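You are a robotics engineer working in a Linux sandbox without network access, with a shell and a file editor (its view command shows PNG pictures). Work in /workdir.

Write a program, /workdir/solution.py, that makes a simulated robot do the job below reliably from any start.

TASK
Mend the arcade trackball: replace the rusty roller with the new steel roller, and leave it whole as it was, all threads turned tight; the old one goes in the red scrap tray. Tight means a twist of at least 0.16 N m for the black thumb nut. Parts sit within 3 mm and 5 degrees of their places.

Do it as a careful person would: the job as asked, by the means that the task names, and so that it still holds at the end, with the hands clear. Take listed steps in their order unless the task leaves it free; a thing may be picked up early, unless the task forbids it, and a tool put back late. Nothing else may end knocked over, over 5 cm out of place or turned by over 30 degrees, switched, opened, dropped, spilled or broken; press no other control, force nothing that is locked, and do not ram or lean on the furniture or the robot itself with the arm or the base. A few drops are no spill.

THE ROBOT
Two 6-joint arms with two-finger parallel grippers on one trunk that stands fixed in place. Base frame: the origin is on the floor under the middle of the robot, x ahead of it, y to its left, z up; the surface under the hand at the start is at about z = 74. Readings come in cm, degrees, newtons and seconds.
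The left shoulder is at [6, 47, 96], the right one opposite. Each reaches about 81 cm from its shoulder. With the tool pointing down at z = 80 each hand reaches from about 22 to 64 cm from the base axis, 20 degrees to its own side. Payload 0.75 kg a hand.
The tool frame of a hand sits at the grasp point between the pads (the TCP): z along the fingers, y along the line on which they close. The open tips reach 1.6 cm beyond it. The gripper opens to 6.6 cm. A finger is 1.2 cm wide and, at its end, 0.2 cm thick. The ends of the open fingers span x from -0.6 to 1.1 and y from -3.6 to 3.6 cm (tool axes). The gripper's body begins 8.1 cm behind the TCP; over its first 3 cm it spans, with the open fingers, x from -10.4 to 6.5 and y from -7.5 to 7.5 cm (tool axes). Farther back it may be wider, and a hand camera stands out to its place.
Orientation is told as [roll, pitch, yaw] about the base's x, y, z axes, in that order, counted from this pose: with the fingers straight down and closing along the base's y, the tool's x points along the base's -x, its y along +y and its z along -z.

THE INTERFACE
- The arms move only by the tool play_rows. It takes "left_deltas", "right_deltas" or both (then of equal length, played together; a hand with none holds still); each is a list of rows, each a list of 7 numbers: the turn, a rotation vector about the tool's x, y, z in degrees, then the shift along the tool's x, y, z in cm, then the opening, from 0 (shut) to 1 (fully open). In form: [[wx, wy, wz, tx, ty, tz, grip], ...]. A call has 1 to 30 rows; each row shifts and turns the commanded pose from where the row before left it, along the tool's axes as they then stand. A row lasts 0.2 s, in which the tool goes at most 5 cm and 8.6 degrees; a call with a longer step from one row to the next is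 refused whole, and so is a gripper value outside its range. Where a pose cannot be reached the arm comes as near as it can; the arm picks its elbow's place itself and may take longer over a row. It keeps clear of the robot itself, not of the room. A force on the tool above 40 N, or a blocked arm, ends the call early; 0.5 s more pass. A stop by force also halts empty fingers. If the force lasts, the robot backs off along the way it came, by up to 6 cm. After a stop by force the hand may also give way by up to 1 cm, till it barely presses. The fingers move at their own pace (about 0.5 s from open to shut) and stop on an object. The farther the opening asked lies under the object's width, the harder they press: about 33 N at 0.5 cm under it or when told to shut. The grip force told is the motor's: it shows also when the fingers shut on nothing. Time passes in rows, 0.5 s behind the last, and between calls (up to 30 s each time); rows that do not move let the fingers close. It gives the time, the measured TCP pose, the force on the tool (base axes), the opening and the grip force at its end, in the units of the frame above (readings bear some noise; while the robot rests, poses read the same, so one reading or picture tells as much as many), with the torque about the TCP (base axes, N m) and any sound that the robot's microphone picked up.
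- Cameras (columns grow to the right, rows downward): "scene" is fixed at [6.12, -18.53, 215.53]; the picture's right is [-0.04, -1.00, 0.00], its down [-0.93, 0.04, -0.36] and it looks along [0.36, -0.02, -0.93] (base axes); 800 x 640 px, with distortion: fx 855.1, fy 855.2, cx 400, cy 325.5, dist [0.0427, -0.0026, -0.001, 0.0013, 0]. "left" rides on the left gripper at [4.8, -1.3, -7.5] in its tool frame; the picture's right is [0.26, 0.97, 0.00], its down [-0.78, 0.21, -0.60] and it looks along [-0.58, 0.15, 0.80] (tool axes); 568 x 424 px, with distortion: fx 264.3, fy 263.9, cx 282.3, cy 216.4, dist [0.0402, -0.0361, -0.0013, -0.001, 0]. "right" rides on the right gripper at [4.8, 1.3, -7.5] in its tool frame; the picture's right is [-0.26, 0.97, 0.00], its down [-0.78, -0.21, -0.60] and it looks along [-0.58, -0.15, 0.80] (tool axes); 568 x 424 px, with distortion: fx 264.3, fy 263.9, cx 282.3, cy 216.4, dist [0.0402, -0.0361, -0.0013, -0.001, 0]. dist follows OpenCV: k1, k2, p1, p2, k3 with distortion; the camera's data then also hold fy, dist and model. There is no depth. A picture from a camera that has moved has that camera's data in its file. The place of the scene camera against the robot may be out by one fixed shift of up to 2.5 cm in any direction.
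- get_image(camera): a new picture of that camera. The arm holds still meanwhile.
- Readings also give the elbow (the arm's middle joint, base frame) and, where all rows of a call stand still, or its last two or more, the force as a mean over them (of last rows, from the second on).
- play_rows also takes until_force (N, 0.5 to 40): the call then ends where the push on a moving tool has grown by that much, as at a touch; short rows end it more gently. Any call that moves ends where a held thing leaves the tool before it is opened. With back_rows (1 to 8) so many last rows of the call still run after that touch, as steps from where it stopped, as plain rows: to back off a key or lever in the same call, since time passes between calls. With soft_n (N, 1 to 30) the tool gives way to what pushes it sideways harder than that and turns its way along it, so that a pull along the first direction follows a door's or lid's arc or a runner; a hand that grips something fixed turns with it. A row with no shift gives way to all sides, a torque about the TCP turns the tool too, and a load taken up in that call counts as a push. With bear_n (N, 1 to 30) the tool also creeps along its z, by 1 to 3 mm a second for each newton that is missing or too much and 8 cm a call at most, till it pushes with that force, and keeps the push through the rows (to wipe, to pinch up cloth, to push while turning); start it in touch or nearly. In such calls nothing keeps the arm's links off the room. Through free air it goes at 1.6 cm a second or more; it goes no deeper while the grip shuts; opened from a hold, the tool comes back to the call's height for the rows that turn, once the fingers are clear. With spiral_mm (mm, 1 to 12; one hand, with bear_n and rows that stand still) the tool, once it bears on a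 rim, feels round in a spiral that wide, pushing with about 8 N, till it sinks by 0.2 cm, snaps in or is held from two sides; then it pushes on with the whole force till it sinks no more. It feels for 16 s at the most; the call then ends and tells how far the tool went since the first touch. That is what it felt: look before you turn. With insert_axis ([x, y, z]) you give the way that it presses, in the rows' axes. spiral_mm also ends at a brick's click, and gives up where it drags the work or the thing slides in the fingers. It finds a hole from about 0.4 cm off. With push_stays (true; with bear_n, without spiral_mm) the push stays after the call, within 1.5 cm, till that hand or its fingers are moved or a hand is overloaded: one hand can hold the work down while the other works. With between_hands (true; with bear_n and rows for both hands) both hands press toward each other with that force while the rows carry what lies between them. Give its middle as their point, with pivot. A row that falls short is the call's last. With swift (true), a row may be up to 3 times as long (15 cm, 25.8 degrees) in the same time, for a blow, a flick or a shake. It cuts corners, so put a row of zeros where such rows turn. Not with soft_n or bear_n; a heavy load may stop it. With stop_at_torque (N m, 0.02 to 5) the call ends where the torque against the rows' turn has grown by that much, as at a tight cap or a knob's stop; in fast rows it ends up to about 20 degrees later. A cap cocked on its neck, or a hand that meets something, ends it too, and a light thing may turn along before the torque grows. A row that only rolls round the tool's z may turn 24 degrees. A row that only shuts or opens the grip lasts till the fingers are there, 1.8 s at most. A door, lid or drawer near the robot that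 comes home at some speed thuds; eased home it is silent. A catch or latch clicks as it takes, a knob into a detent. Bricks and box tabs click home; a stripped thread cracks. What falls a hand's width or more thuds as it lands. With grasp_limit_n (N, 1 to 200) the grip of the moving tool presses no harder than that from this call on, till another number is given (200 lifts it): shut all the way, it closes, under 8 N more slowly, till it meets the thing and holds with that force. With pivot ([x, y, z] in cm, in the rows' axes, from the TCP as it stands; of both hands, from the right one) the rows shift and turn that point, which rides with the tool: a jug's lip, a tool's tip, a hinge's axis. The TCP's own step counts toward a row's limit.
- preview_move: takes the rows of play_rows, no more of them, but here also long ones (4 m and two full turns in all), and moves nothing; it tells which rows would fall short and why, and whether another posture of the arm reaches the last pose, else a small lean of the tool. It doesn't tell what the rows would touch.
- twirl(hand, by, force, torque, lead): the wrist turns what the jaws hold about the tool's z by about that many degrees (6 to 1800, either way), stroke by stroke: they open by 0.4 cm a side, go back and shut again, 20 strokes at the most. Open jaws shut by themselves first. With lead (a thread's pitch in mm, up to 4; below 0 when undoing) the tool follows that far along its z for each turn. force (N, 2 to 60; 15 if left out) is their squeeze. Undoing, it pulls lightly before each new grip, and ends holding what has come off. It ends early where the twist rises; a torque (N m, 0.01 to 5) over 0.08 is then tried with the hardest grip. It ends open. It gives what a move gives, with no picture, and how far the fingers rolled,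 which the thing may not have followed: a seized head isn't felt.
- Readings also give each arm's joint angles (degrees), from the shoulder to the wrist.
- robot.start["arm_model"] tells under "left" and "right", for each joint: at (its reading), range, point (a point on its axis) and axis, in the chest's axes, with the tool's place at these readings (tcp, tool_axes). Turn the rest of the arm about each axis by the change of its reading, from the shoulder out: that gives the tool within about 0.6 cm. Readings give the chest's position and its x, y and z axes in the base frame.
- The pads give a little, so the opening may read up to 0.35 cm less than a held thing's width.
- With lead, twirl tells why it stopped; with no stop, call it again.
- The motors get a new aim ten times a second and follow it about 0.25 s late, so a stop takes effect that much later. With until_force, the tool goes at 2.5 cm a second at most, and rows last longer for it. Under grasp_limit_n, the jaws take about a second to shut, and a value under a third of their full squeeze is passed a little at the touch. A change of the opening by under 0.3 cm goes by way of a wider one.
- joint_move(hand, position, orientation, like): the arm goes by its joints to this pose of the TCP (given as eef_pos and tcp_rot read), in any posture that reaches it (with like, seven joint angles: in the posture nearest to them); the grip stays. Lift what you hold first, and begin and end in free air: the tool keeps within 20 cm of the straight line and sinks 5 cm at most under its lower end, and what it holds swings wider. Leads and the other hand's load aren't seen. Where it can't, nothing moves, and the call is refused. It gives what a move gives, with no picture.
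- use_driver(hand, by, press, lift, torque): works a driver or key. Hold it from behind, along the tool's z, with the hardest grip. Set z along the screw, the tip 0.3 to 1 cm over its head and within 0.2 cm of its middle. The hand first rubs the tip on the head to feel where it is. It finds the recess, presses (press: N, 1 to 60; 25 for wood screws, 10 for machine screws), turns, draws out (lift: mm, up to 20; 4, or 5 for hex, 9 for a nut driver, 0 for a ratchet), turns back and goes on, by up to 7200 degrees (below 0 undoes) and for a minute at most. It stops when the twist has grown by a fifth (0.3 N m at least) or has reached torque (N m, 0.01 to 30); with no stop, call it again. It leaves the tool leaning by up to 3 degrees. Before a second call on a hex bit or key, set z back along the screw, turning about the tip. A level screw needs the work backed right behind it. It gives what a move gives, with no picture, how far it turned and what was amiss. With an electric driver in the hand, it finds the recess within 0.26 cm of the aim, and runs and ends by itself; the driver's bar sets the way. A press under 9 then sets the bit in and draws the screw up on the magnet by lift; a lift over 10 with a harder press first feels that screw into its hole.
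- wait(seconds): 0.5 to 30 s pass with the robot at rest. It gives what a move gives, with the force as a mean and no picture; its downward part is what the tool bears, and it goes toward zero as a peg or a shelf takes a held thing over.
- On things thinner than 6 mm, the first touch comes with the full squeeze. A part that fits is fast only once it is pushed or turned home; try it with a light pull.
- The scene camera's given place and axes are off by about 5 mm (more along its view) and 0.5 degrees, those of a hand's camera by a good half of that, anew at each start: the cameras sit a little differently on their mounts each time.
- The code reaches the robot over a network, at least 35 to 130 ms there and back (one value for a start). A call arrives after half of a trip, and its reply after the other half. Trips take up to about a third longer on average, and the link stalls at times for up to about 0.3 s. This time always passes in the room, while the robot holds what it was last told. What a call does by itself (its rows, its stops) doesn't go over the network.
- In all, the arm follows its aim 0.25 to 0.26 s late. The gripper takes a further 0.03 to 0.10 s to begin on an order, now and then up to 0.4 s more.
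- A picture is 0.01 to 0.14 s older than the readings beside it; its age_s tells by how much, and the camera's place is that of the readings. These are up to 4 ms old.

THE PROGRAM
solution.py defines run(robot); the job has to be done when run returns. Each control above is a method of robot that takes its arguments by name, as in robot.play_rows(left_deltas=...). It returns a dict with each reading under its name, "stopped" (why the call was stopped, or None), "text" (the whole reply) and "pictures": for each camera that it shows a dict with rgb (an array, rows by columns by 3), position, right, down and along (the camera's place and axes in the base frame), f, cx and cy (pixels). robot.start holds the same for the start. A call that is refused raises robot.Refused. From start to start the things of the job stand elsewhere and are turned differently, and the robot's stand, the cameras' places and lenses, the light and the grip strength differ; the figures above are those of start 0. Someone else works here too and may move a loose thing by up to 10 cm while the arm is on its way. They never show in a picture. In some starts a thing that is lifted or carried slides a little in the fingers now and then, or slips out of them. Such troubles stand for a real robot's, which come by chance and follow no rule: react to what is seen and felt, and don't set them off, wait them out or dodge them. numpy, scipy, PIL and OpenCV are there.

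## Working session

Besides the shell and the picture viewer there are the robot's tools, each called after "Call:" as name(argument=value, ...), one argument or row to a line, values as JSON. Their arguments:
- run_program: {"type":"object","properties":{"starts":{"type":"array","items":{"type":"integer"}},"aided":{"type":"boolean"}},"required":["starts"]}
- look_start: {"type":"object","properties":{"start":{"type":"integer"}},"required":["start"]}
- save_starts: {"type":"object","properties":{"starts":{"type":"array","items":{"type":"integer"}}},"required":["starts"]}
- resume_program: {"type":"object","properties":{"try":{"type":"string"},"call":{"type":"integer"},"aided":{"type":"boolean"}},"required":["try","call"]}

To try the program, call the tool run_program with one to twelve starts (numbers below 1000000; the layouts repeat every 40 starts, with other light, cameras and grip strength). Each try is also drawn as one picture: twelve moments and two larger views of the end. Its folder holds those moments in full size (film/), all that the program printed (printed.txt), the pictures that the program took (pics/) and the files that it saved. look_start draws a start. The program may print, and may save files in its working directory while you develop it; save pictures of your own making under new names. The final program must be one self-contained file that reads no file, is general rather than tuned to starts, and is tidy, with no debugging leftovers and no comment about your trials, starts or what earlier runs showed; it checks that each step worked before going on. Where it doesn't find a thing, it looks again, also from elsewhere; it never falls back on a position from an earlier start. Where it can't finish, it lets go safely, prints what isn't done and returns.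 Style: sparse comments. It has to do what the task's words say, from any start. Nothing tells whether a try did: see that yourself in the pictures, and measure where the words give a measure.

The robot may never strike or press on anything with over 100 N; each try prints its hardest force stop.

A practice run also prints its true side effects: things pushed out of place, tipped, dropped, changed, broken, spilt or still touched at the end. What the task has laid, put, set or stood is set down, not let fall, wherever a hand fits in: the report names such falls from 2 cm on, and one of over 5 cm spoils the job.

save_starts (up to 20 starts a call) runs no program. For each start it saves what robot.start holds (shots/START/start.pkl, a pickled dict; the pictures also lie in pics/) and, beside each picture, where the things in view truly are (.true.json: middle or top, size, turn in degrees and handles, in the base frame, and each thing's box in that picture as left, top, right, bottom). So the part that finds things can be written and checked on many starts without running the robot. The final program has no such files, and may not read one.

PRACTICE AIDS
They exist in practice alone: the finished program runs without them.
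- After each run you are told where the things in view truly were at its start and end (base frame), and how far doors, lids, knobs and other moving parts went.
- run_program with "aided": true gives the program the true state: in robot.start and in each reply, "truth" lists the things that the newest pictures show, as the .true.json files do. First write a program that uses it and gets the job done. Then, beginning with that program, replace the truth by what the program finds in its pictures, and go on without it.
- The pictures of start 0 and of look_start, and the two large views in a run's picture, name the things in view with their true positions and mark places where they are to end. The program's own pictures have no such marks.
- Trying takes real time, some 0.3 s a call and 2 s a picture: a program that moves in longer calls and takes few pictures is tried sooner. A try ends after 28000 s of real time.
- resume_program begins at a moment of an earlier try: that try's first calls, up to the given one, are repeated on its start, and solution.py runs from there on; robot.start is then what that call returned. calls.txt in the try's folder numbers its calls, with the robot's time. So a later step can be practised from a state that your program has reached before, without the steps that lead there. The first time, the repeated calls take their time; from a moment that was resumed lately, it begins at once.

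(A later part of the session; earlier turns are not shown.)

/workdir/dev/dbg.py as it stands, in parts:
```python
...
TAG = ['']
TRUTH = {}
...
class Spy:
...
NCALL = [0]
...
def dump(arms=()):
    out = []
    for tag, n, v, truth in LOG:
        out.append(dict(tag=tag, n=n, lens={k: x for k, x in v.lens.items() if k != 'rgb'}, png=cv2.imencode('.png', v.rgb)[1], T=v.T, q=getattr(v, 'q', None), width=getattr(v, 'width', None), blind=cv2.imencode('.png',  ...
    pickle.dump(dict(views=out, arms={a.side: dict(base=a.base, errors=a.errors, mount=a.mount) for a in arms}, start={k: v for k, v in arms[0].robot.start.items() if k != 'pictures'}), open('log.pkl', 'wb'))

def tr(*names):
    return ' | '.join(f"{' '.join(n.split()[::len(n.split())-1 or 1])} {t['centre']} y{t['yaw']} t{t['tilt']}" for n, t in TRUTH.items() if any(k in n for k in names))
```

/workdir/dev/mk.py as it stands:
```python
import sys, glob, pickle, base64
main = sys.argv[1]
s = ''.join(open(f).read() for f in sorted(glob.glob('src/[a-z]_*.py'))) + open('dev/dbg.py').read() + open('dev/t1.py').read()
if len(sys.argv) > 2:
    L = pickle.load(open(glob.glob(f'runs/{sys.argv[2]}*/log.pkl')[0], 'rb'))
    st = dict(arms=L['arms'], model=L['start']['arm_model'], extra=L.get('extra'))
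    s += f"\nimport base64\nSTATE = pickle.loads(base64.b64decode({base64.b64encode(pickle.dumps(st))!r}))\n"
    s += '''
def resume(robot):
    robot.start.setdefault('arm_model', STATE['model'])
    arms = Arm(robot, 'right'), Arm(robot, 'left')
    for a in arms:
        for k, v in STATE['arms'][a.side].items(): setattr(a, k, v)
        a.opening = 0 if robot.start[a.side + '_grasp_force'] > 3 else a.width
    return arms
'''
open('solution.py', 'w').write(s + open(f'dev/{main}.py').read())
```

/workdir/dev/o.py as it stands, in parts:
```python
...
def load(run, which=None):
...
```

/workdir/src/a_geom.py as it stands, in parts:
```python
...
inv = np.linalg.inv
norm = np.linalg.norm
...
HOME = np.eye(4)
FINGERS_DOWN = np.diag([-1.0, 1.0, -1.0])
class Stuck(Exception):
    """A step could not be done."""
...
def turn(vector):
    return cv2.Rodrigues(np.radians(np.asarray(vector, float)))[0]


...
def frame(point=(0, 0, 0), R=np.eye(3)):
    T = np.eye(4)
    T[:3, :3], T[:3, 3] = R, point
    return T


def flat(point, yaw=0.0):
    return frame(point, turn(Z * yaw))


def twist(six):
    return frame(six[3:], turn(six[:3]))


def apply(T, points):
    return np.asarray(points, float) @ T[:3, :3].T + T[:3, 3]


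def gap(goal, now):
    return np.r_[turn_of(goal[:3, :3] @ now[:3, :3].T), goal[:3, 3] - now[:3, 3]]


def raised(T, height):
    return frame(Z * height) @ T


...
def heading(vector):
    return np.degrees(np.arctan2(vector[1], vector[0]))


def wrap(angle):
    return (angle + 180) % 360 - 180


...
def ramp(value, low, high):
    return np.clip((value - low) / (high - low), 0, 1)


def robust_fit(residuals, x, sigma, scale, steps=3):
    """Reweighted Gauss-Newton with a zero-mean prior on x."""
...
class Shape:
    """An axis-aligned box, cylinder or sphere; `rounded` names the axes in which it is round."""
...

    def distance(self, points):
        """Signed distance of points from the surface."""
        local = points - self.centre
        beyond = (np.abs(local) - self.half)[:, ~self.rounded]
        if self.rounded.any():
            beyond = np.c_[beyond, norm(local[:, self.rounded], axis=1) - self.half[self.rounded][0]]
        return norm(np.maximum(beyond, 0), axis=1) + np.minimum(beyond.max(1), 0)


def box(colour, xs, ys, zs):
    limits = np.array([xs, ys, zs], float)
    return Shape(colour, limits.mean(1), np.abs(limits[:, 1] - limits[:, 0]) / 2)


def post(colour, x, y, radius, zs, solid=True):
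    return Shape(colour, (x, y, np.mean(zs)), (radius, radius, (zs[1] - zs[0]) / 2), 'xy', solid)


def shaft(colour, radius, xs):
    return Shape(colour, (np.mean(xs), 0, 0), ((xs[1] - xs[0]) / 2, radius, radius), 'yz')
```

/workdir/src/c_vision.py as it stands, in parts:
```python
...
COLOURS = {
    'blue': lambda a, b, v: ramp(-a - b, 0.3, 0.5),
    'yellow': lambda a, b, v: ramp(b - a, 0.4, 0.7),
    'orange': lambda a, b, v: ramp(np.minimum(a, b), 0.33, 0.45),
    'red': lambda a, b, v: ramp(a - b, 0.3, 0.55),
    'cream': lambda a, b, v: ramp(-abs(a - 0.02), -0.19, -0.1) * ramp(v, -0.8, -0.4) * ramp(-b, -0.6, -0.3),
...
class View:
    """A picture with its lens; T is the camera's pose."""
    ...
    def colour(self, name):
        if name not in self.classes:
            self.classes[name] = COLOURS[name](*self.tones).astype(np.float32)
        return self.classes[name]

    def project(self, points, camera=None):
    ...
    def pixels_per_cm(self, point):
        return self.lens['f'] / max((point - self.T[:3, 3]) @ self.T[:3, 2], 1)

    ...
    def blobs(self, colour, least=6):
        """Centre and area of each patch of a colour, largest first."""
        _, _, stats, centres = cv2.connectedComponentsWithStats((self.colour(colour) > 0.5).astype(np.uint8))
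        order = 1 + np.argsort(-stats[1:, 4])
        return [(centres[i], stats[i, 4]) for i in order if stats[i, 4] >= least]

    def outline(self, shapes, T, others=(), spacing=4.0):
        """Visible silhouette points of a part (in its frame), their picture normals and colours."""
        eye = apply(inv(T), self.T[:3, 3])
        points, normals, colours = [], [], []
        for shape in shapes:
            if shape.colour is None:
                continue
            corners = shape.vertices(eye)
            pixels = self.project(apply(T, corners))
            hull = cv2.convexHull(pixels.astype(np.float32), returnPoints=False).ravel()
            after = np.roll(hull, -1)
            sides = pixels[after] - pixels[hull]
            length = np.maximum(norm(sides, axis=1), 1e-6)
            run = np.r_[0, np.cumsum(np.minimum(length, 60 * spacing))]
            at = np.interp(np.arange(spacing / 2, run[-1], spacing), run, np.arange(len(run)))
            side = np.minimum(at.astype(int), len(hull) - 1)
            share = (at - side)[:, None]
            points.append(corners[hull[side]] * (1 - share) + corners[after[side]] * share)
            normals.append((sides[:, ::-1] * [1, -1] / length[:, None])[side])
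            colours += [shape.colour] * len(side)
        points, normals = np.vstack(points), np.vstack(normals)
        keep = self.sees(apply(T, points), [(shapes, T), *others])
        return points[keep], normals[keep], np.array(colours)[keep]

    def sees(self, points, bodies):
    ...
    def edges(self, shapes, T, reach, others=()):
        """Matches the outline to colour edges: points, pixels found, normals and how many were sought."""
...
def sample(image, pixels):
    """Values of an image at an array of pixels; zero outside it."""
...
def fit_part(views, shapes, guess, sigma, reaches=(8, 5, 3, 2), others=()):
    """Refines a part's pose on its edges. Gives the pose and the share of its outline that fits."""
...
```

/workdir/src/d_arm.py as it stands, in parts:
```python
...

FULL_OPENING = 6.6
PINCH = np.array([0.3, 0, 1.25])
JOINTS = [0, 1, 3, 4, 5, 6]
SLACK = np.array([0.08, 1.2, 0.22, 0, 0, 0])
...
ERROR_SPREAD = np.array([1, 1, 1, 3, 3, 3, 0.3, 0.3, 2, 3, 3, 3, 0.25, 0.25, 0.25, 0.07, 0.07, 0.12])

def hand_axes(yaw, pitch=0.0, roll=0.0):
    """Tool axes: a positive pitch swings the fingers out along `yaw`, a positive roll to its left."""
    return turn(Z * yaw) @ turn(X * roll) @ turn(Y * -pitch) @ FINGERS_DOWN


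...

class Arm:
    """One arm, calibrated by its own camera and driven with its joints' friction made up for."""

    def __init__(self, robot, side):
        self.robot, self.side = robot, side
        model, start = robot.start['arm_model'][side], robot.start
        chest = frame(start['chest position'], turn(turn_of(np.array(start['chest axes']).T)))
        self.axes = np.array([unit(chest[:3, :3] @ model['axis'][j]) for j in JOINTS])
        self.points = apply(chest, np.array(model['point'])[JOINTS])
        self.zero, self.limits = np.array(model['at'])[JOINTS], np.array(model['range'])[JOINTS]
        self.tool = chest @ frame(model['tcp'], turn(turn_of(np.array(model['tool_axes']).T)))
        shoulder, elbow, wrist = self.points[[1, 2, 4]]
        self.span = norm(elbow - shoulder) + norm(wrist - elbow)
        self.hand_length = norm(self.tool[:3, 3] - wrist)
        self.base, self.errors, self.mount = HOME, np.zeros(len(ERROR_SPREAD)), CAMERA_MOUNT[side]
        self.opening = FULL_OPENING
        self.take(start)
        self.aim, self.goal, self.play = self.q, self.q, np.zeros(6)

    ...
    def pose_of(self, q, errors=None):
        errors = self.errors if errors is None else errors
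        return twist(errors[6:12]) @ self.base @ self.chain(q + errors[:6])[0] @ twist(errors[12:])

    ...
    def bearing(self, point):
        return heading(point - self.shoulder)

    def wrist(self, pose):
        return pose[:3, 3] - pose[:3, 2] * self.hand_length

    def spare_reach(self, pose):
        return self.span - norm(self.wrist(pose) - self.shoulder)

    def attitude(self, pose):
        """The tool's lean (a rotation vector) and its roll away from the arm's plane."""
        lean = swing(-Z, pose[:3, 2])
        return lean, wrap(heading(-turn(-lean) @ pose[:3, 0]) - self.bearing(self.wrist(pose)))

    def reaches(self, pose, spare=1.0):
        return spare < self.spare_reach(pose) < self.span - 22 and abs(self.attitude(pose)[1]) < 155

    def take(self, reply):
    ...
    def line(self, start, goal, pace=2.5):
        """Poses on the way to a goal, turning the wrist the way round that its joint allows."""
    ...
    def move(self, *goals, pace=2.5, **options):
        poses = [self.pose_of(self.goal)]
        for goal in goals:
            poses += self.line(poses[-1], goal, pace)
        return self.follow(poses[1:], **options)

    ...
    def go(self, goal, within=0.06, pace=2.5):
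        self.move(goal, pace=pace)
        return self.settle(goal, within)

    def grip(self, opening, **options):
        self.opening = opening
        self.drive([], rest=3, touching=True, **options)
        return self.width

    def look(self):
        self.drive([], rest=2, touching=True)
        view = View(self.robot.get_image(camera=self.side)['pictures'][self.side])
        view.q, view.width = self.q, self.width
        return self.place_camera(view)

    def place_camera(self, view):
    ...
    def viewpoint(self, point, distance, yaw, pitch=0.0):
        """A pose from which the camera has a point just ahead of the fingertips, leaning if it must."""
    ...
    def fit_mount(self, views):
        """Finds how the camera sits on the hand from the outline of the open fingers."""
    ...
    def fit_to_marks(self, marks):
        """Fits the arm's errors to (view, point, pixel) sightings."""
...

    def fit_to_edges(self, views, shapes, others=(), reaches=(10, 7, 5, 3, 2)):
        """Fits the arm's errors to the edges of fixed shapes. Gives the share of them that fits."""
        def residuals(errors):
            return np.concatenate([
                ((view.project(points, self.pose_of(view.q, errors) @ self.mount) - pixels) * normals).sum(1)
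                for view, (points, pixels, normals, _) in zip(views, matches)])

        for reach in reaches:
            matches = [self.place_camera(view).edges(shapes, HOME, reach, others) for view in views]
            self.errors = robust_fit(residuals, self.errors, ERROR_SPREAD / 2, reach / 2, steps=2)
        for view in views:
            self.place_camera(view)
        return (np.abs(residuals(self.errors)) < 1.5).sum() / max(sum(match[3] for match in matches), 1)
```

```bash
cd /workdir
cat > src/b_parts.py <<'E'
# ---------------------------------------------------------------- the hand and the things

FULL_OPENING = 6.6
PINCH = np.array([0.3, 0, 1.25])
# Corners of the finger on the tool's +y side, with y counted from its pad.
TIP_FRONT, TIP_BACK = np.array([0.872, 0.012, 1.629]), np.array([-0.079, 0.003, 1.61])
TIP_OUTER = np.array([0.872, 0.246, 1.629])
ROOT_BACK, ROOT_OUTER = np.array([-2.489, 0.672, -5.0]), np.array([1.918, 2.412, -3.5])
FINGER = np.array([TIP_FRONT, TIP_BACK, TIP_OUTER, ROOT_OUTER, (-3.1, 0.8, -6.5), (1.9, 0.5, -3.5),
                   (2, 4.5, -6), (-3.1, 4.5, -6.5)])
KNUCKLE = np.array([(x, y, z) for x, z in ((1.9, -3.4), (2.6, -3.9), (3.0, -4.8), (2.6, -7.5), (-1, -7.5))
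                    for y in (0.45, 2.9)] + [(1.5, 4.5, -7.5)])
FINGER_EDGES = np.array([tip + (np.array(root) - tip) * share for share in (0, 0.1, 0.2, 0.3, 0.42, 0.6, 0.8, 1, 1.3)
                         for tip, root in ((TIP_FRONT, (2.4, 0.5, -3.5)), (TIP_BACK, (-2, 0.5, -3.5)),
                                           (TIP_OUTER, ROOT_OUTER), (TIP_BACK + Y * 0.23, (-2, 2.4, -3.5)))])
HAND_BODY = np.array([*itertools.product((-3.3, 0, 3.3), np.linspace(-8, 8, 9), (-7.6, -11)),
                      *itertools.product((-11, -8.5, -6), (-3, 0, 3), (-9.5, -15)),
                      *itertools.product((5, 7), (-3, -1, 1, 3), (-6.6, -9.5))])
CAMERA_MOUNT = {'left': twist([-31.163, -23.965, 72.438, 4.82, -1.28, -7.46]),
                'right': twist([-25.679, -33.357, 100.808, 4.82, 1.28, -7.36])}


def hand_points(opening):
    finger = FINGER_EDGES + Y * opening / 2
    return np.vstack([finger, finger * [1, -1, 1], HAND_BODY])


def hand_axes(yaw, pitch=0.0):
    """Tool axes; a positive pitch swings the fingers out along `yaw`."""
    return turn(Z * yaw) @ turn(Y * -pitch) @ FINGERS_DOWN


def hand_at(point, R, local=PINCH):
    """The tool pose with axes R that has the tool's point `local` at `point`."""
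    return frame(np.asarray(point, float) - R @ local, R)


def spins(axis, angles):
    return np.array([frame(R=turn(axis * angle)) for angle in angles])


def circle(radius, z, count=12):
    return [turn(Z * 360 * k / count) @ X * radius + Z * z for k in range(count)]


class Thing:
    """Something on the bench, described in its own frame.

    resting: its pose on level ground; signs: colours expected at points, by which it is spotted;
    grasps: tool poses that hold it, each with a penalty; spins: turns that leave it the same.
    """
    pose = None
    resting = HOME
    yaws = (0,)
    spins = HOME[None]


class Board(Thing):
    name = 'work board'
    thickness = 0.8
    shapes = [box('blue', (-15, 15), (-40, 40), (-thickness, 0))]


class Tray(Thing):
    name = 'scrap tray'
    floor = 0.4
    shapes = [box('red', (-5, 5), (-6, 6), (0, 2.5), solid=False), *walls((-5, 5), (-6, 6), 2.5)]


class Ring(Thing):
    name = 'ball rest'
    seat = flat((0, 0, 3.25))
    shapes = [post('dark', 0, 0, 2.05, (0, 0.8))]


class Housing(Thing):
    name = 'housing'
    ball_seat, cover_seat, nut_seat = flat((0, 0, 4.8)), flat((0, 0, 6.5)), flat((5.6, 0, 7.2))
    roller_seats = flat((-2.5, -1.5, 2.3), -90), flat((1.5, 2.5, 2.3))
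    shapes = [box('dark', (-5.5, 7.2), (-5.5, 5.5), (0.4, 3.8), solid=False), *walls((-5.5, 7.2), (-5.5, 5.5), 3.8),
              post('dark', 5.6, 0, 0.7, (0.4, 6.2)), post(None, 5.6, 0, 0.3, (6.2, 7.1)),
              *[post(None, x, y, 0.35, (0, 4.6)) for x in (-4.85, 6.55) for y in (-4.85, 4.85)]]


class Cover(Thing):
    name = 'cover'
    bars = [box('orange', (-0.95, 2.55), (3.75 * side, 4.65 * side), (0, 1.48)) for side in (-1, 1)]
    shapes = [box('cream', (-5.5, 7.2), (-5.5, 5.5), (-2.7, 0)), *bars]
    resting = flat((0, 0, 2.7))
    width, opening = 0.9, 2.4
    grasps = [(hand_at((0.8, y, 0.6), hand_axes(yaw, pitch)), 0)
              for y in (-4.2, 4.2) for yaw in (0, 180) for pitch in range(-30, 31, 2)]


class Ball(Thing):
    name = 'ball'
    shapes = [Shape('yellow', (0, 0, 0), [2.86] * 3, 'xyz')]
    resting = flat((0, 0, 2.86))
    width, opening = 5.6, FULL_OPENING
    grasps = [(hand_at((0, 0, 0), hand_axes(0, pitch), PINCH - Z * 0.3), 0) for pitch in range(0, 45, 2)]
    spins = spins(Z, range(0, 360, 10))


class Nut(Thing):
    name = 'thumb nut'
    shapes = [post('dark', 0, 0, 1.27, (-0.7, 0.7))]
    resting = flat((0, 0, 0.7))
    width, opening = 2.45, 3.6
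    grasps = [(hand_at((0, 0, 0), hand_axes(0, pitch)), 0) for pitch in range(0, 37, 2)]
    spins = Ball.spins


class Roller(Thing):
    """Its x axis points to the toothed wheel."""
    resting = frame((0, 0, 0.88), turn(Y * -5.2))
    width, opening = 1.35, 2.2
    grasps = [(hand_at((x, 0, 0), hand_axes(yaw, pitch), PINCH - Z * deeper), 8 * abs(x) + 10 * (0.2 - deeper))
              for x in (-1, -0.5, 0, 0.5, 1) for yaw in (0, 180) for pitch in range(-35, 36, 5) for deeper in (0, 0.2)]
    spins = spins(X, range(-36, 37, 3))

    def __init__(self, name, colour):
        self.name = name
        self.shapes = [shaft(colour, 0.7, (-2, 2)), shaft(None, 0.5, (-2.5, 2.5)), shaft('dark', 1.12, (2.83, 3.02))]


E
python3 - <<'E'
import re
p='src/a_geom.py'; s=open(p).read()
s=s.replace('''def box(colour, xs, ys, zs):
    limits = np.array([xs, ys, zs], float)
    return Shape(colour, limits.mean(1), np.abs(limits[:, 1] - limits[:, 0]) / 2)
''','''def box(colour, xs, ys, zs, solid=True):
    limits = np.array([xs, ys, zs], float)
    return Shape(colour, limits.mean(1), np.abs(limits[:, 1] - limits[:, 0]) / 2, solid=solid)


def walls(xs, ys, top):
    return [*[box(None, (x, x + inward), ys, (0, top)) for x, inward in zip(xs, (0.3, -0.3))],
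            *[box(None, xs, (y, y + inward), (0, top)) for y, inward in zip(ys, (0.3, -0.3))]]
''')
s=s.replace('''def apply(T, points):
    return np.asarray(points, float) @ T[:3, :3].T + T[:3, 3]
''','''def apply(T, points):
    return np.asarray(points, float) @ T[:3, :3].T + T[:3, 3]


def apply_each(poses, points):
    poses = np.asarray(poses)
    return points @ np.swapaxes(poses[..., :3, :3], -1, -2) + poses[..., None, :3, 3]
''')
s=s.replace('''    def distance(self, points):''','''    def surface(self, spacing=1.0):
        counts = (2 * self.half / spacing).astype(int) + 2
        grid = np.array(list(itertools.product(*[np.linspace(-1, 1, count) for count in counts])))
        grid = grid[np.abs(grid).max(1) == 1]
        grid[:, self.rounded] /= np.maximum(norm(grid[:, self.rounded], axis=1, keepdims=True), 1)
        return self.centre + grid * self.half

    def distance(self, points):''')
open(p,'w').write(s)
p='src/d_arm.py'; s=open(p).read()
a=s.index('FULL_OPENING = 6.6'); b=s.index('JOINTS =')
s=s[:a]+s[b:]
a=s.index('def hand_axes'); b=s.index('class Arm:')
s=s[:a]+s[b:]
s=s.replace('''    def wrist(self, pose):
        return pose[:3, 3] - pose[:3, 2] * self.hand_length

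    def spare_reach(self, pose):
        return self.span - norm(self.wrist(pose) - self.shoulder)
''','''    def wrist(self, pose):
        return pose[..., :3, 3] - pose[..., :3, 2] * self.hand_length

    def spare_reach(self, pose):
        return self.span - norm(self.wrist(pose) - self.shoulder, axis=-1)
''')
s=s.replace('''    def reaches(self, pose, spare=1.0):
        return spare < self.spare_reach(pose) < self.span - 22 and abs(self.attitude(pose)[1]) < 155
''','''    def strain(self, poses):
        """How awkward each of an array of tool poses is; infinite if it is out of reach."""
        spare = self.spare_reach(poses)
        lean = np.degrees(np.arccos(np.clip(-poses[..., 2, 2], -1, 1)))
        roll = np.abs(wrap(heading(-poses[..., :3, 0]) - self.bearing(self.wrist(poses))))
        strain = lean + lean ** 2 / 50 + roll / 40 + 25 * np.maximum(2.2 - spare, 0)
        return np.where((spare > 1) & (spare < self.span - 24) & (roll < 160), strain, np.inf)
''')
open(p,'w').write(s)
p='src/a_geom.py'; s=open(p).read()
s=s.replace("np.arctan2(vector[1], vector[0])","np.arctan2(vector[..., 1], vector[..., 0])")
open(p,'w').write(s)
E
```

```text
(no output)
```

```bash
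cd /workdir && python3 - <<'E'
p='src/d_arm.py'; s=open(p).read()
a=s.index('    def fit_to_edges')
s=s[:a]+'''    def fit_to_edges(self, views, things, board):
        """Fits the arm's errors and the board's place to the edges seen. Gives the share of them that fits."""
        def bodies(x):
            return [(thing.shapes, thing.pose) for thing in things] + [(board.shapes, board.pose @ flat((*x[-2:], 0), x[-3]))]

        def residuals(x):
            cameras, poses = [self.pose_of(view.q, x[:-3]) @ self.mount for view in views], bodies(x)
            return np.concatenate([((views[v].project(apply(poses[b][1], points), cameras[v]) - pixels) * normals).sum(1)
                                   for v, b, (points, pixels, normals, _) in matches])

        x = np.r_[self.errors, 0, 0, 0]
        for reach in (10, 7, 5, 3, 2):
            matches = [(v, b, self.place_camera(view).edges(shapes, T, reach, bodies(x)))
                       for v, view in enumerate(views) for b, (shapes, T) in enumerate(bodies(x))]
            x = robust_fit(residuals, x, np.r_[ERROR_SPREAD / 2, 0.5, 0.5, 0.5], reach / 2, steps=2)
            self.errors = x[:-3]
        share = (np.abs(residuals(x)) < 1.5).sum() / max(sum(match[2][3] for match in matches), 1)
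        board.pose = bodies(x)[-1][1]
        for view in views:
            self.place_camera(view)
        return share


'''
s=s.replace("        self.opening = FULL_OPENING\n        self.take(start)","        self.opening, self.load, self.hold = FULL_OPENING, None, None\n        self.take(start)")
open(p,'w').write(s)
p='src/c_vision.py'; s=open(p).read()
s=s.replace("keep = self.sees(apply(T, points), [(shapes, T), *others])","keep = self.sees(apply(T, points), [(shapes, T), *[body for body in others if body[0] is not shapes]])")
s=s.replace("""            self.classes[name] = COLOURS[name](*self.tones).astype(np.float32)""","""            self.classes[name] = (1 - self.colour(name[4:]) if name.startswith('not ')
                                  else COLOURS[name](*self.tones).astype(np.float32))""")
s=s.replace("""    'dark':""","""    'wood': lambda a, b, v: ramp(np.minimum(a, b), 0.1, 0.17) * ramp(-np.maximum(a, b), -0.55, -0.42),
    'steel': lambda a, b, v: ramp(-abs(a + b), -0.4, -0.25),
    'dark':""")
s=s.rstrip()+'''


def search(view, signs, centre, reach, level, yaws, others=(), step=0.25):
    """Scores flat poses near a centre by the colours at a thing's signs. Gives the best few, best first."""
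    margin = int(max(norm(np.array(points)[:, :2], axis=1).max() for _, points in signs) / step) + 1
    size = 2 * int(reach / step) + 1
    ticks = (np.arange(size + 2 * margin) - size // 2 - margin) * step
    grid = np.stack(np.broadcast_arrays(centre[0] + ticks[:, None], centre[1] + ticks, 0), -1)
    grid[..., 2] = level(grid)
    layers = []
    for colour, points in signs:
        plane = grid + Z * points[0][2]
        seen = view.sees(plane.reshape(-1, 3), others).reshape(plane.shape[:2])
        layers.append(np.where(seen, sample(view.colour(colour), view.project(plane)), np.float32(0.35)))
    scores = np.ones((len(yaws), size, size), np.float32)
    for score, yaw in zip(scores, yaws):
        for layer, (_, points) in zip(layers, signs):
            cells = np.rint(apply(flat((0, 0, 0), yaw), points)[:, :2] / step).astype(int) + margin
            score *= sum(layer[i:i + size, j:j + size] for i, j in cells) / len(cells)
    best, found = cv2.GaussianBlur(scores.max(0), (0, 0), 0.6), []
    for _ in range(3):
        i, j = np.unravel_index(best.argmax(), best.shape)
        pose = flat(grid[i + margin, j + margin], yaws[scores[:, i, j].argmax()])
        found.append((best[i, j] ** (1 / len(signs)), pose))
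        cv2.circle(best, (int(j), int(i)), int(1.5 / step), 0, -1)
    return found


'''
open(p,'w').write(s)
p='src/b_parts.py'; s=open(p).read()
s=s.replace('''class Thing:''','''def border(xs, ys, z):
    corners = np.array([(xs[0], ys[0], z), (xs[1], ys[0], z), (xs[1], ys[1], z), (xs[0], ys[1], z)], float)
    return np.linspace(corners, np.roll(corners, 1, axis=0), 5, endpoint=False).reshape(-1, 3)


class Thing:''')
s=s.replace('''(-thickness, 0))]
''','''(-thickness, 0))]
    signs = [('blue', border((-14.3, 14.3), (-39.3, 39.3), 0)), ('not blue', border((-16, 16), (-41, 41), 0))]
''')
s=s.rstrip()+'''


TRACKBALL_SIGNS = [('yellow', circle(1.2, 7.2)), ('dark', [(5.6, 0, 7.6) + point for point in circle(0.6, 0)]),
                   ('orange', [(x, y, 7.6) for x in (-0.3, 0.8, 1.9) for y in (-4.2, 4.2)]),
                   ('cream', [(x, y, 6.5) for x in (-4.3, 5.8) for y in (-3.8, 3.8)])]


'''
open(p,'w').write(s)
E
cat > src/e_bench.py <<'E'
# ---------------------------------------------------------------- the bench

class Bench:
    """Knows where things are, and moves them about without touching others."""

    def __init__(self, robot):
        self.robot = robot
        self.right, self.left = self.arms = Arm(robot, 'right'), Arm(robot, 'left')
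        self.board, self.tray, self.ring, self.housing = Board(), Tray(), Ring(), Housing()
        self.cover, self.ball, self.nut = Cover(), Ball(), Nut()
        self.old, self.new = Roller('rusty roller', 'orange'), Roller('new roller', 'steel')
        self.things = [self.tray, self.ring, self.housing, self.cover, self.ball, self.nut, self.old, self.new]
        self.maps, self.working, self.scene_camera = [], None, None

    def bodies(self, *without):
        return [(thing.shapes, thing.pose) for thing in self.things if thing.pose is not None and thing not in without]

    def ground(self, points):
        inside = (np.abs(apply(inv(self.board.pose), points)[..., :2]) < self.board.shapes[0].half[:2]).all(-1)
        return np.where(inside, 0, -self.board.thickness)

    # ---- getting to know the place

    def scene(self):
        view = View(self.robot.get_image(camera='scene')['pictures']['scene'])
        if self.scene_camera is not None:
            view.T = self.scene_camera
        return view

    def survey(self):
        for arm in self.arms:
            self.park(arm)
        view = self.scene()
        score, pose = search(view, TRACKBALL_SIGNS, (45, 0), 45, lambda _: 74.8, range(0, 360, 6), step=0.4)[0]
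        whole = self.housing, self.cover, self.ball, self.nut
        for thing, seat in zip(whole, (HOME, Housing.cover_seat, Housing.ball_seat, Housing.nut_seat)):
            thing.pose = seat
        cover, share = fit_part([view], Cover.shapes, pose @ Housing.cover_seat, (0.01, 0.01, 4, 1, 1, 0.01), (5, 3, 2))
        pose = cover @ inv(Housing.cover_seat)
        self.scene_camera = view.T = inv(pose) @ view.T
        self.board.pose = search(view, Board.signs, (0, 0), 30, lambda _: 0, range(-90, 90), step=0.5)[0][1]
        self.board.pose, bshare = fit_part([view], Board.shapes, self.board.pose, (0.01, 0.01, 2, 1, 1, 0.01), others=self.bodies())
        print('scene', score, share, gap(pose, HOME), bshare, gap(self.board.pose, HOME))
        for arm in self.arms:
            arm.base = inv(pose)
        self.calibrate(self.right, whole, [((3, -14, 0), 27, 50, 0), ((8, -24, 0), 27, -20, -15), ((-8, -12, 0), 26, -20, -10)])
        self.calibrate(self.left, whole, [((5, 14, 0), 25, -40, 0), ((3, 28, 0), 27, 20, -15), ((-8, 12, 0), 24, 20, -10)])

    def calibrate(self, arm, whole, surroundings):
        """Looks at the closed trackball from many sides to learn how the arm's readings are off."""
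        top, mirror = np.array([0, 0, 6.8]), 1 if arm is self.right else -1
        stations = [(top, distance, roll * mirror, pitch) for distance, roll, pitch in
                    ((24, -20, 0), (20, 45, 0), (19, -75, 0), (16, -130, 0), (16, -20, 15), (16, 120, -5))]
        views, marks = [], []
        for point, distance, roll, pitch in stations + surroundings:
            view = self.look_at(arm, np.array(point, float), distance, roll, pitch)
            views.append(view)
            arm.fit_mount(views)
            if len(views) <= 3:
                marks += self.sight_trackball(arm.place_camera(view), top)
                arm.fit_to_marks(marks)
            if len(views) == 3:
                arm.fit_to_edges(views, whole, self.board)
        share = arm.fit_to_edges(views, whole, self.board)
        print(arm.side, share, arm.errors, gap(self.board.pose, HOME))
        self.maps += views

    def sight_trackball(self, view, top):
        expected, scale = view.project(top), view.pixels_per_cm(top)
        area = np.pi * (2.3 * scale) ** 2
        balls = [c for c, a in view.blobs('yellow') if 0.3 * area < a < 2.5 * area and norm(c - expected) < 130]
        marks = [(view, top, pixel) for pixel in balls[:1]]
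        for bar in Cover.bars * len(marks):
            point = apply(self.cover.pose, bar.centre)
            near = view.project(point) + balls[0] - expected
            marks += [(view, point, c) for c, _ in view.blobs('orange', area / 10) if norm(c - near) < 2.5 * scale][:1]
        return marks

    # ---- moving about

    def room(self, points, *without):
        """Distance of points from the nearest known thing."""
        flat_points = points.reshape(-1, 3)
        room = np.full(len(flat_points), 9.0)
        for shapes, T in self.bodies(*without):
            local = apply(inv(T), flat_points)
            near = np.flatnonzero((np.abs(local) < 12).all(1))
            for shape in shapes:
                if shape.solid:
                    room[near] = np.minimum(room[near], shape.distance(local[near]))
        return room.reshape(points.shape[:-1])

    def carried_points(self, arm):
        points = [hand_points(max(arm.width, arm.opening))]
        if arm.load:
            points += [apply(arm.hold, shape.surface()) for shape in arm.load.shapes]
        return np.vstack(points)

    def is_free(self, arm, poses, margin=1.2):
        points = apply_each(poses, self.carried_points(arm))
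        return min(self.room(points, arm.load).min(), points[..., 2].min() - CLUTTER_HEIGHT) > margin

    def park(self, arm):
        goal = frame(arm.shoulder + arm.base[:3, :3] @ [20, -0.15 * arm.points[1][1], 7], arm.base[:3, :3] @ hand_axes(0))
        if arm is self.working:
            self.travel(arm, goal)
        else:
            arm.move(goal)
        self.working = None

    def travel(self, arm, goal):
        """Goes up just high enough to pass over everything, across, and down to the goal."""
        if self.working not in (None, arm):
            self.park(self.working)
        self.working, start = arm, arm.pose
        for level in np.arange(min(start[2, 3], goal[2, 3]), 30, 0.7):
            up, over = (raised(pose, max(level - pose[2, 3], 0)) for pose in (start, goal))
            if self.is_free(arm, [up, *arm.line(up, over, 1.0)]):
                break
        return arm.move(up, over, goal, pace=1.5 if arm.load else 2.5)

    def look_at(self, arm, point, distance=16, roll=0, pitch=0):
        for farther in range(20):
            pose = arm.viewpoint(point, distance + farther, arm.bearing(point) + roll, pitch)
            if self.is_free(arm, pose, 1.5):
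                break
        self.travel(arm, pose)
        return arm.look()

    # ---- choosing how to hold things

    def clutter_room(self, points, thing):
        """Distance of points from unknown low things; a point is clear if a picture shows bare ground behind it."""
        return np.full(points.shape[:-1], 9.0)

    def costs(self, arm, thing, tools):
        costs = arm.strain(tools)
        possible = np.isfinite(costs)
        points = apply_each(tools[possible], hand_points(thing.opening))
        room = np.minimum(self.room(points, thing), points[..., 2] - self.ground(points) + 0.2)
        room = np.minimum(room, self.clutter_room(points, thing))
        costs[possible] += 150 * np.maximum(0.35 - room.min(-1, initial=9), 0)
        return costs

    def stance(self, arm, thing, pose, hold):
        """The best tool pose that has a thing, held in this way, at a pose."""
        tools = pose @ thing.spins @ inv(hold)
        costs = self.costs(arm, thing, tools)
        if costs.min() > TOO_AWKWARD:
            raise Stuck(f'the {arm.side} hand cannot get at the {thing.name} there')
        return tools[costs.argmin()]

    def plan(self, arm, thing, *poses):
        """The cost of the hold that best suits all these poses, and that hold."""
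        grasps, total = (np.array(column, float) for column in zip(*thing.grasps))
        for pose in poses:
            costs = self.costs(arm, thing, pose @ thing.spins[:, None] @ grasps).min(0)
            total += np.where(costs < TOO_AWKWARD - 10, costs, np.inf)
        return total.min(), inv(grasps[total.argmin()])


E
sed -i 's/^class Bench:/CLUTTER_HEIGHT = 2.2\nTOO_AWKWARD = 130\n\n\nclass Bench:/' src/e_bench.py
cat > dev/t1.py <<'E'
def show(arm, tag, goal=None):
    r = arm.reply
    print(NCALL[0], tag, 'miss', None if goal is None else gap(goal, arm.pose), 'lead', arm.aim - arm.q, 'w', arm.width, 'F', r[arm.side + '_contact_force'], r[arm.side + '_wrist_torque'])
E
cat >> dev/dbg.py <<'E'

NAMES = {'scrap tray': 'red scrap tray', 'housing': 'arcade trackball housing', 'cover': 'cream trackball cover', 'ball': 'large yellow ball', 'thumb nut': 'black thumb nut', 'rusty roller': 'rusty roller', 'new roller': 'new steel roller'}
def true_pose(name, truth=None):
    truth = TRUTH if truth is None else truth
    if name == 'ball rest': return flat((9, -18.4, 0))
    if NAMES.get(name) not in truth or 'blue work board' not in truth: return None
    b = truth['blue work board']['centre']; O = np.array([b[0] - 7.5, b[1], 74.8])
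    t = truth[NAMES[name]]; c = t['centre'] - O
    if 'roller' in name:
        tilt = 0 if c[2] > 1.4 else 5.2
        return flat(c, t['yaw']) @ frame(R=turn(Y * -tilt)) @ frame(X * -.3)
    if name == 'scrap tray': return flat(c * [1, 1, 0], t['yaw'] + 90)
    if name == 'housing': return flat(c * [1, 1, 0], t['yaw'] + 90) @ frame(X * -.85)
    if name == 'cover': return flat(c, t['yaw'] + 90) @ frame((-.85, 0, .61))
    return flat(c)
E
cat > dev/m12.py <<'E'
def run(robot):
    robot = Spy(robot)
    B = Bench(robot)
    try:
        B.survey()
        for t in (B.ring, B.tray, B.new): t.pose = true_pose(t.name)
        TAG[0] = 'new'
        plans = [B.plan(a, B.new, B.new.pose) for a in B.arms]
        print([p[0] for p in plans])
        k = int(np.argmin([p[0] for p in plans])); A, hold = B.arms[k], plans[k][1]
        for roll in (-60, 60): B.look_at(A, B.new.pose[:3, 3], 16, roll)
        tool = B.stance(A, B.new, B.new.pose, hold)
        print(A.attitude(tool), gap(inv(hold), HOME))
        A.opening = B.new.opening
        B.travel(A, tool @ frame(Z * -3)); A.look()
        A.go(tool @ frame(Z * -1.6)); A.look(); A.go(tool, .1, pace=.4); show(A, 'at', tool)
        print(A.grip(0))
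        A.load, A.hold = B.new, hold
        TAG[0] = 'held'
        A.move(raised(tool, 3), pace=.6); A.look(); print(tr('new'))
        B.park(A); A.look(); TAG[0] = 'scene'; B.scene()
    finally:
        dump(B.arms)
E
sed -i "s/notes=getattr(v, 'notes', None))/notes=getattr(v, 'notes', None), side=getattr(v, 'side', None), hand=getattr(v, 'hand', None))/" dev/dbg.py
cat >> dev/dbg.py <<'E'
_place = Arm.place_camera
def _pc(self, view):
    view.side, view.hand = self.side, self.pose_of(view.q)
    return _place(self, view)
Arm.place_camera = _pc
E
python3 dev/mk.py m12
```

```text
(no output)
```

Call:
run_program(
  starts=[2,13,20,26],
  aided=true,
)

```text
start 2: the program ran to its end; ended at 145 s after 82 calls; force stops 0; side effects: tb roller new is still touched; picture: runs/026_start2/film.png
truly, at the start (base frame, cm): new steel roller middle [34.7, -16.7, 74.9], turned 159.0 degrees; large yellow ball middle [46.0, -9.0, 79.6], turned -90.0 degrees; cream trackball cover middle [46.9, -9.0, 80.7], turned -90.0 degrees; black thumb nut middle [51.6, -9.0, 82.0], turned -90.0 degrees; red scrap tray top [47.5, 22.0, 75.2], turned -90.0 degrees; red scrap tray middle [47.5, 22.0, 76.0], turned -90.0 degrees; arcade trackball housing middle [46.9, -9.0, 78.3], turned -90.0 degrees; blue work board middle [53.5, -9.0, 75.4], turned -90.0 degrees
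truly, at the end (base frame, cm): new steel roller middle [25.5, -39.8, 102.2], turned -179.0 degrees; large yellow ball middle [46.0, -9.0, 79.6], turned -90.0 degrees; cream trackball cover middle [46.9, -9.0, 80.7], turned -90.0 degrees; black thumb nut middle [51.6, -9.0, 82.0], turned -90.0 degrees; red scrap tray top [47.5, 22.0, 75.2], turned -90.0 degrees; red trackball ball middle [50.8, 46.5, 76.4], turned 2.0 degrees; small white dish middle [50.8, 46.5, 75.0], turned 2.0 degrees; red scrap tray middle [47.5, 22.0, 76.0], turned -90.0 degrees
scene 0.8304588 0.8865979381443299 [ 0.    0.   -0.28 47.45 -9.38 74.8 ] 0.75 [-0.    0.    0.15  7.42 -0.28 -0.  ]
right 0.8776923076923077 [-0.23 -0.23 -0.05  0.61  0.79  0.78  0.09  0.23 -0.32  1.56 -0.42 -0.16 -0.02 -0.04  0.01 -0.06  0.01 -0.06] [-0.    0.   -0.05  7.53 -0.   -0.  ]
left 0.9003913198150124 [ 0.4  -0.08 -0.68 -4.55  0.48 -0.75  0.31  0.11 -1.26  0.25 -1.36 -0.76  0.09 -0.15  0.01 -0.06 -0.01 -0.08] [-0.    0.    0.08  7.59  0.01 -0.  ]
[np.float64(1.8738652066255248), np.float64(72.93708648843261)]
(array([ 0.07,  0.19, -0.  ]), np.float64(-66.92260826466118)) [-179.83    0.      7.85   -0.21    0.      1.07]
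74 at miss [ 0.03  0.1  -0.38  0.05 -0.07  0.06] lead [ 0.05  0.52  0.48  0.04 -0.34  0.1 ] w 2.16 F [1.1, 1.1, 1.9] [-0.1, 0.04, 0.0]
1.27
new roller [34.7, -16.7, 77.8] y159.0 t6

start 13: the program ran to its end; ended at 154 s after 91 calls; force stops 0; side effects: tb roller new is still touched; picture: runs/026_start13/film.png
truly, at the start (base frame, cm): new steel roller middle [53.6, 1.1, 75.7], turned -92.0 degrees; large yellow ball middle [46.0, -9.0, 79.6], turned -90.0 degrees; cream trackball cover middle [46.8, -9.0, 80.7], turned -90.0 degrees; black thumb nut middle [51.6, -9.0, 82.0], turned -90.0 degrees; red scrap tray top [47.5, 22.0, 75.2], turned -90.0 degrees; red scrap tray middle [47.5, 22.0, 76.0], turned -90.0 degrees; arcade trackball housing middle [46.9, -9.0, 78.3], turned -90.0 degrees; blue work board middle [53.5, -9.0, 75.4], turned -90.0 degrees; red trackball ball middle [49.4, 44.0, 76.4], turned 31.0 degrees; small white dish middle [49.4, 44.0, 75.0], turned 31.0 degrees
truly, at the end (base frame, cm): new steel roller middle [25.1, 40.4, 101.5], turned -180.0 degrees; large yellow ball middle [46.0, -9.0, 79.6], turned -90.0 degrees; cream trackball cover middle [46.8, -9.0, 80.7], turned -90.0 degrees; black thumb nut middle [51.6, -9.0, 82.0], turned -90.0 degrees; red scrap tray top [47.5, 22.0, 75.2], turned -90.0 degrees; red trackball ball middle [49.4, 44.0, 76.4], turned 31.0 degrees; small white dish middle [49.4, 44.0, 75.0], turned 31.0 degrees; red scrap tray middle [47.5, 22.0, 76.0], turned -90.0 degrees
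scene 0.5244435 0.7878787878787878 [ 0.    0.    0.04 44.26 -8.92 74.8 ] 0.9950980392156863 [ 0.    0.    0.01  7.49  0.   -0.01]
right 0.8765036086607859 [ 0.13  0.06 -0.2   0.04 -1.3   2.28 -0.05 -0.07 -0.09 -2.15 -0.04  0.   -0.1  -0.02  0.02 -0.05  0.01 -0.02] [ 0.    0.   -0.03  7.54 -0.   -0.01]
left 0.8902661319722931 [-0.39  0.44 -0.14  5.36 -0.7   0.9  -0.15 -0.21  1.39 -0.63  1.45  0.72  0.06 -0.23 -0.01 -0.04  0.   -0.  ] [ 0.    0.   -0.1   7.52  0.09 -0.01]
[np.float64(125.6691847559016), np.float64(41.41012614084565)]
(array([-20.63, -11.12,   0.  ]), np.float64(128.1247470937281)) [178.46  -0.    23.49  -0.61   0.     1.13]
82 at miss [ 0.09  0.1  -0.05 -0.01  0.09 -0.1 ] lead [-0.24 -0.06  0.86  0.25 -0.71 -0.65] w 2.18 F [-7.4, 8.1, 1.1] [-0.08, -0.05, 0.03]
1.28
new roller [53.7, 1.3, 78.4] y-92.0 t9

start 20: the program ran to its end; ended at 150 s after 83 calls; force stops 0; side effects: tb roller new is still touched; picture: runs/026_start20/film.png
truly, at the start (base frame, cm): new steel roller middle [53.1, -20.7, 76.1], turned 136.0 degrees; large yellow ball middle [46.0, -4.0, 79.6], turned -90.0 degrees; cream trackball cover middle [46.8, -4.0, 80.7], turned -90.0 degrees; black thumb nut middle [51.6, -4.0, 82.0], turned -90.0 degrees; red scrap tray top [47.5, 27.0, 75.2], turned -90.0 degrees; red scrap tray middle [47.5, 27.0, 76.0], turned -90.0 degrees; arcade trackball housing middle [46.9, -4.0, 78.3], turned -90.0 degrees; blue work board middle [53.5, -4.0, 75.4], turned -90.0 degrees; red trackball ball middle [47.4, 45.3, 76.4], turned 14.0 degrees; small white dish middle [47.4, 45.3, 75.0], turned 14.0 degrees
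truly, at the end (base frame, cm): new steel roller middle [24.4, -39.8, 102.1], turned 180.0 degrees; large yellow ball middle [46.0, -4.0, 79.6], turned -90.0 degrees; cream trackball cover middle [46.8, -4.0, 80.7], turned -90.0 degrees; black thumb nut middle [51.6, -4.0, 82.0], turned -90.0 degrees; red scrap tray top [47.5, 27.0, 75.2], turned -90.0 degrees; red trackball ball middle [47.4, 45.3, 76.4], turned 14.0 degrees; small white dish middle [47.4, 45.3, 75.0], turned 14.0 degrees; red scrap tray middle [47.5, 27.0, 76.0], turned -90.0 degrees
scene 0.96022 0.9263157894736842 [ 0.    0.   -0.36 47.21 -2.   74.8 ] 0.5612244897959183 [ 0.    0.   -0.03  7.6   0.69 -0.  ]
right 0.8487267198783732 [ 0.22  0.04 -0.59 -2.03 -3.4  -0.96 -0.08  0.23 -0.05 -0.57  2.32 -0.25  0.05 -0.   -0.01 -0.07  0.03  0.03] [ 0.    0.   -0.08  7.54  0.03 -0.  ]
left 0.8492688413948256 [-0.12 -0.23  0.18  0.08 -2.28  2.88  0.12  0.05 -0.27  0.29  1.93 -0.17  0.03 -0.03 -0.02 -0.04  0.   -0.08] [ 0.    0.    0.04  7.53 -0.07 -0.  ]
[np.float64(6.004800770376179), np.float64(inf)]
(array([ 0.14,  0.14, -0.  ]), np.float64(-72.16003081498127)) [-179.83    0.      7.85    0.29    0.      1.07]
74 at miss [ 0.06  0.13 -0.23  0.02 -0.01 -0.14] lead [-0.28  0.43  0.16 -0.16 -0.45 -0.32] w 2.25 F [-4.6, -2.3, 1.2] [-0.1, 0.11, 0.0]
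1.27
new roller [53.0, -20.8, 78.5] y136.0 t8

start 26: the program ran to its end; ended at 141 s after 81 calls; force stops 0; side effects: tb roller new is still touched; picture: runs/026_start26/film.png
truly, at the start (base frame, cm): new steel roller middle [53.0, -27.5, 75.7], turned -102.0 degrees; large yellow ball middle [51.0, -9.0, 79.6], turned -90.0 degrees; cream trackball cover middle [51.8, -9.0, 80.7], turned -90.0 degrees; black thumb nut middle [56.6, -9.0, 82.0], turned -90.0 degrees; red scrap tray top [52.5, 22.0, 75.2], turned -90.0 degrees; red scrap tray middle [52.5, 22.0, 76.0], turned -90.0 degrees; arcade trackball housing middle [51.9, -9.0, 78.3], turned -90.0 degrees; blue work board middle [58.5, -9.0, 75.4], turned -90.0 degrees
truly, at the end (base frame, cm): new steel roller middle [25.1, -40.1, 102.3], turned -180.0 degrees; large yellow ball middle [51.0, -9.0, 79.6], turned -90.0 degrees; cream trackball cover middle [51.8, -9.0, 80.7], turned -90.0 degrees; black thumb nut middle [56.6, -9.0, 82.0], turned -90.0 degrees; red scrap tray top [52.5, 22.0, 75.2], turned -90.0 degrees; red trackball ball middle [55.9, 48.5, 76.4], turned -13.0 degrees; small white dish middle [55.9, 48.5, 75.0], turned -13.0 degrees; red scrap tray middle [52.5, 22.0, 76.0], turned -90.0 degrees
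scene 0.7010244 0.7941176470588235 [-0.   -0.    0.07 53.06 -6.97 74.8 ] 0.7268292682926829 [ 0.   -0.   -0.17  7.6  -0.35  0.  ]
right 0.8542345276872965 [-0.12 -0.06  0.16  1.79 -1.33  4.18 -0.09 -0.16 -0.42  2.05  1.49  0.08 -0.04 -0.06  0.03 -0.05  0.02 -0.1 ] [ 0.   -0.    0.04  7.51 -0.08  0.  ]
left 0.8973029045643154 [-0.19 -0.18 -0.17 -1.13  1.83 -3.7   0.09 -0.01 -0.56  1.95  1.52 -0.34  0.27 -0.09  0.03 -0.05 -0.   -0.05] [ 0.   -0.    0.03  7.56 -0.01  0.  ]
[np.float64(1.5737616271911508), np.float64(inf)]
(array([-0.2 ,  0.04,  0.  ]), np.float64(54.9184650876536)) [-179.83    0.      7.85   -0.21    0.      1.07]
73 at miss [ 0.04 -0.08 -0.15  0.    0.02 -0.07] lead [ 0.01  0.77  0.17 -0.23 -0.45 -0.09] w 2.18 F [-1.1, -0.7, 2.1] [-0.07, 0.08, -0.01]
1.29
new roller [52.9, -27.6, 78.1] y-101.0 t10
```

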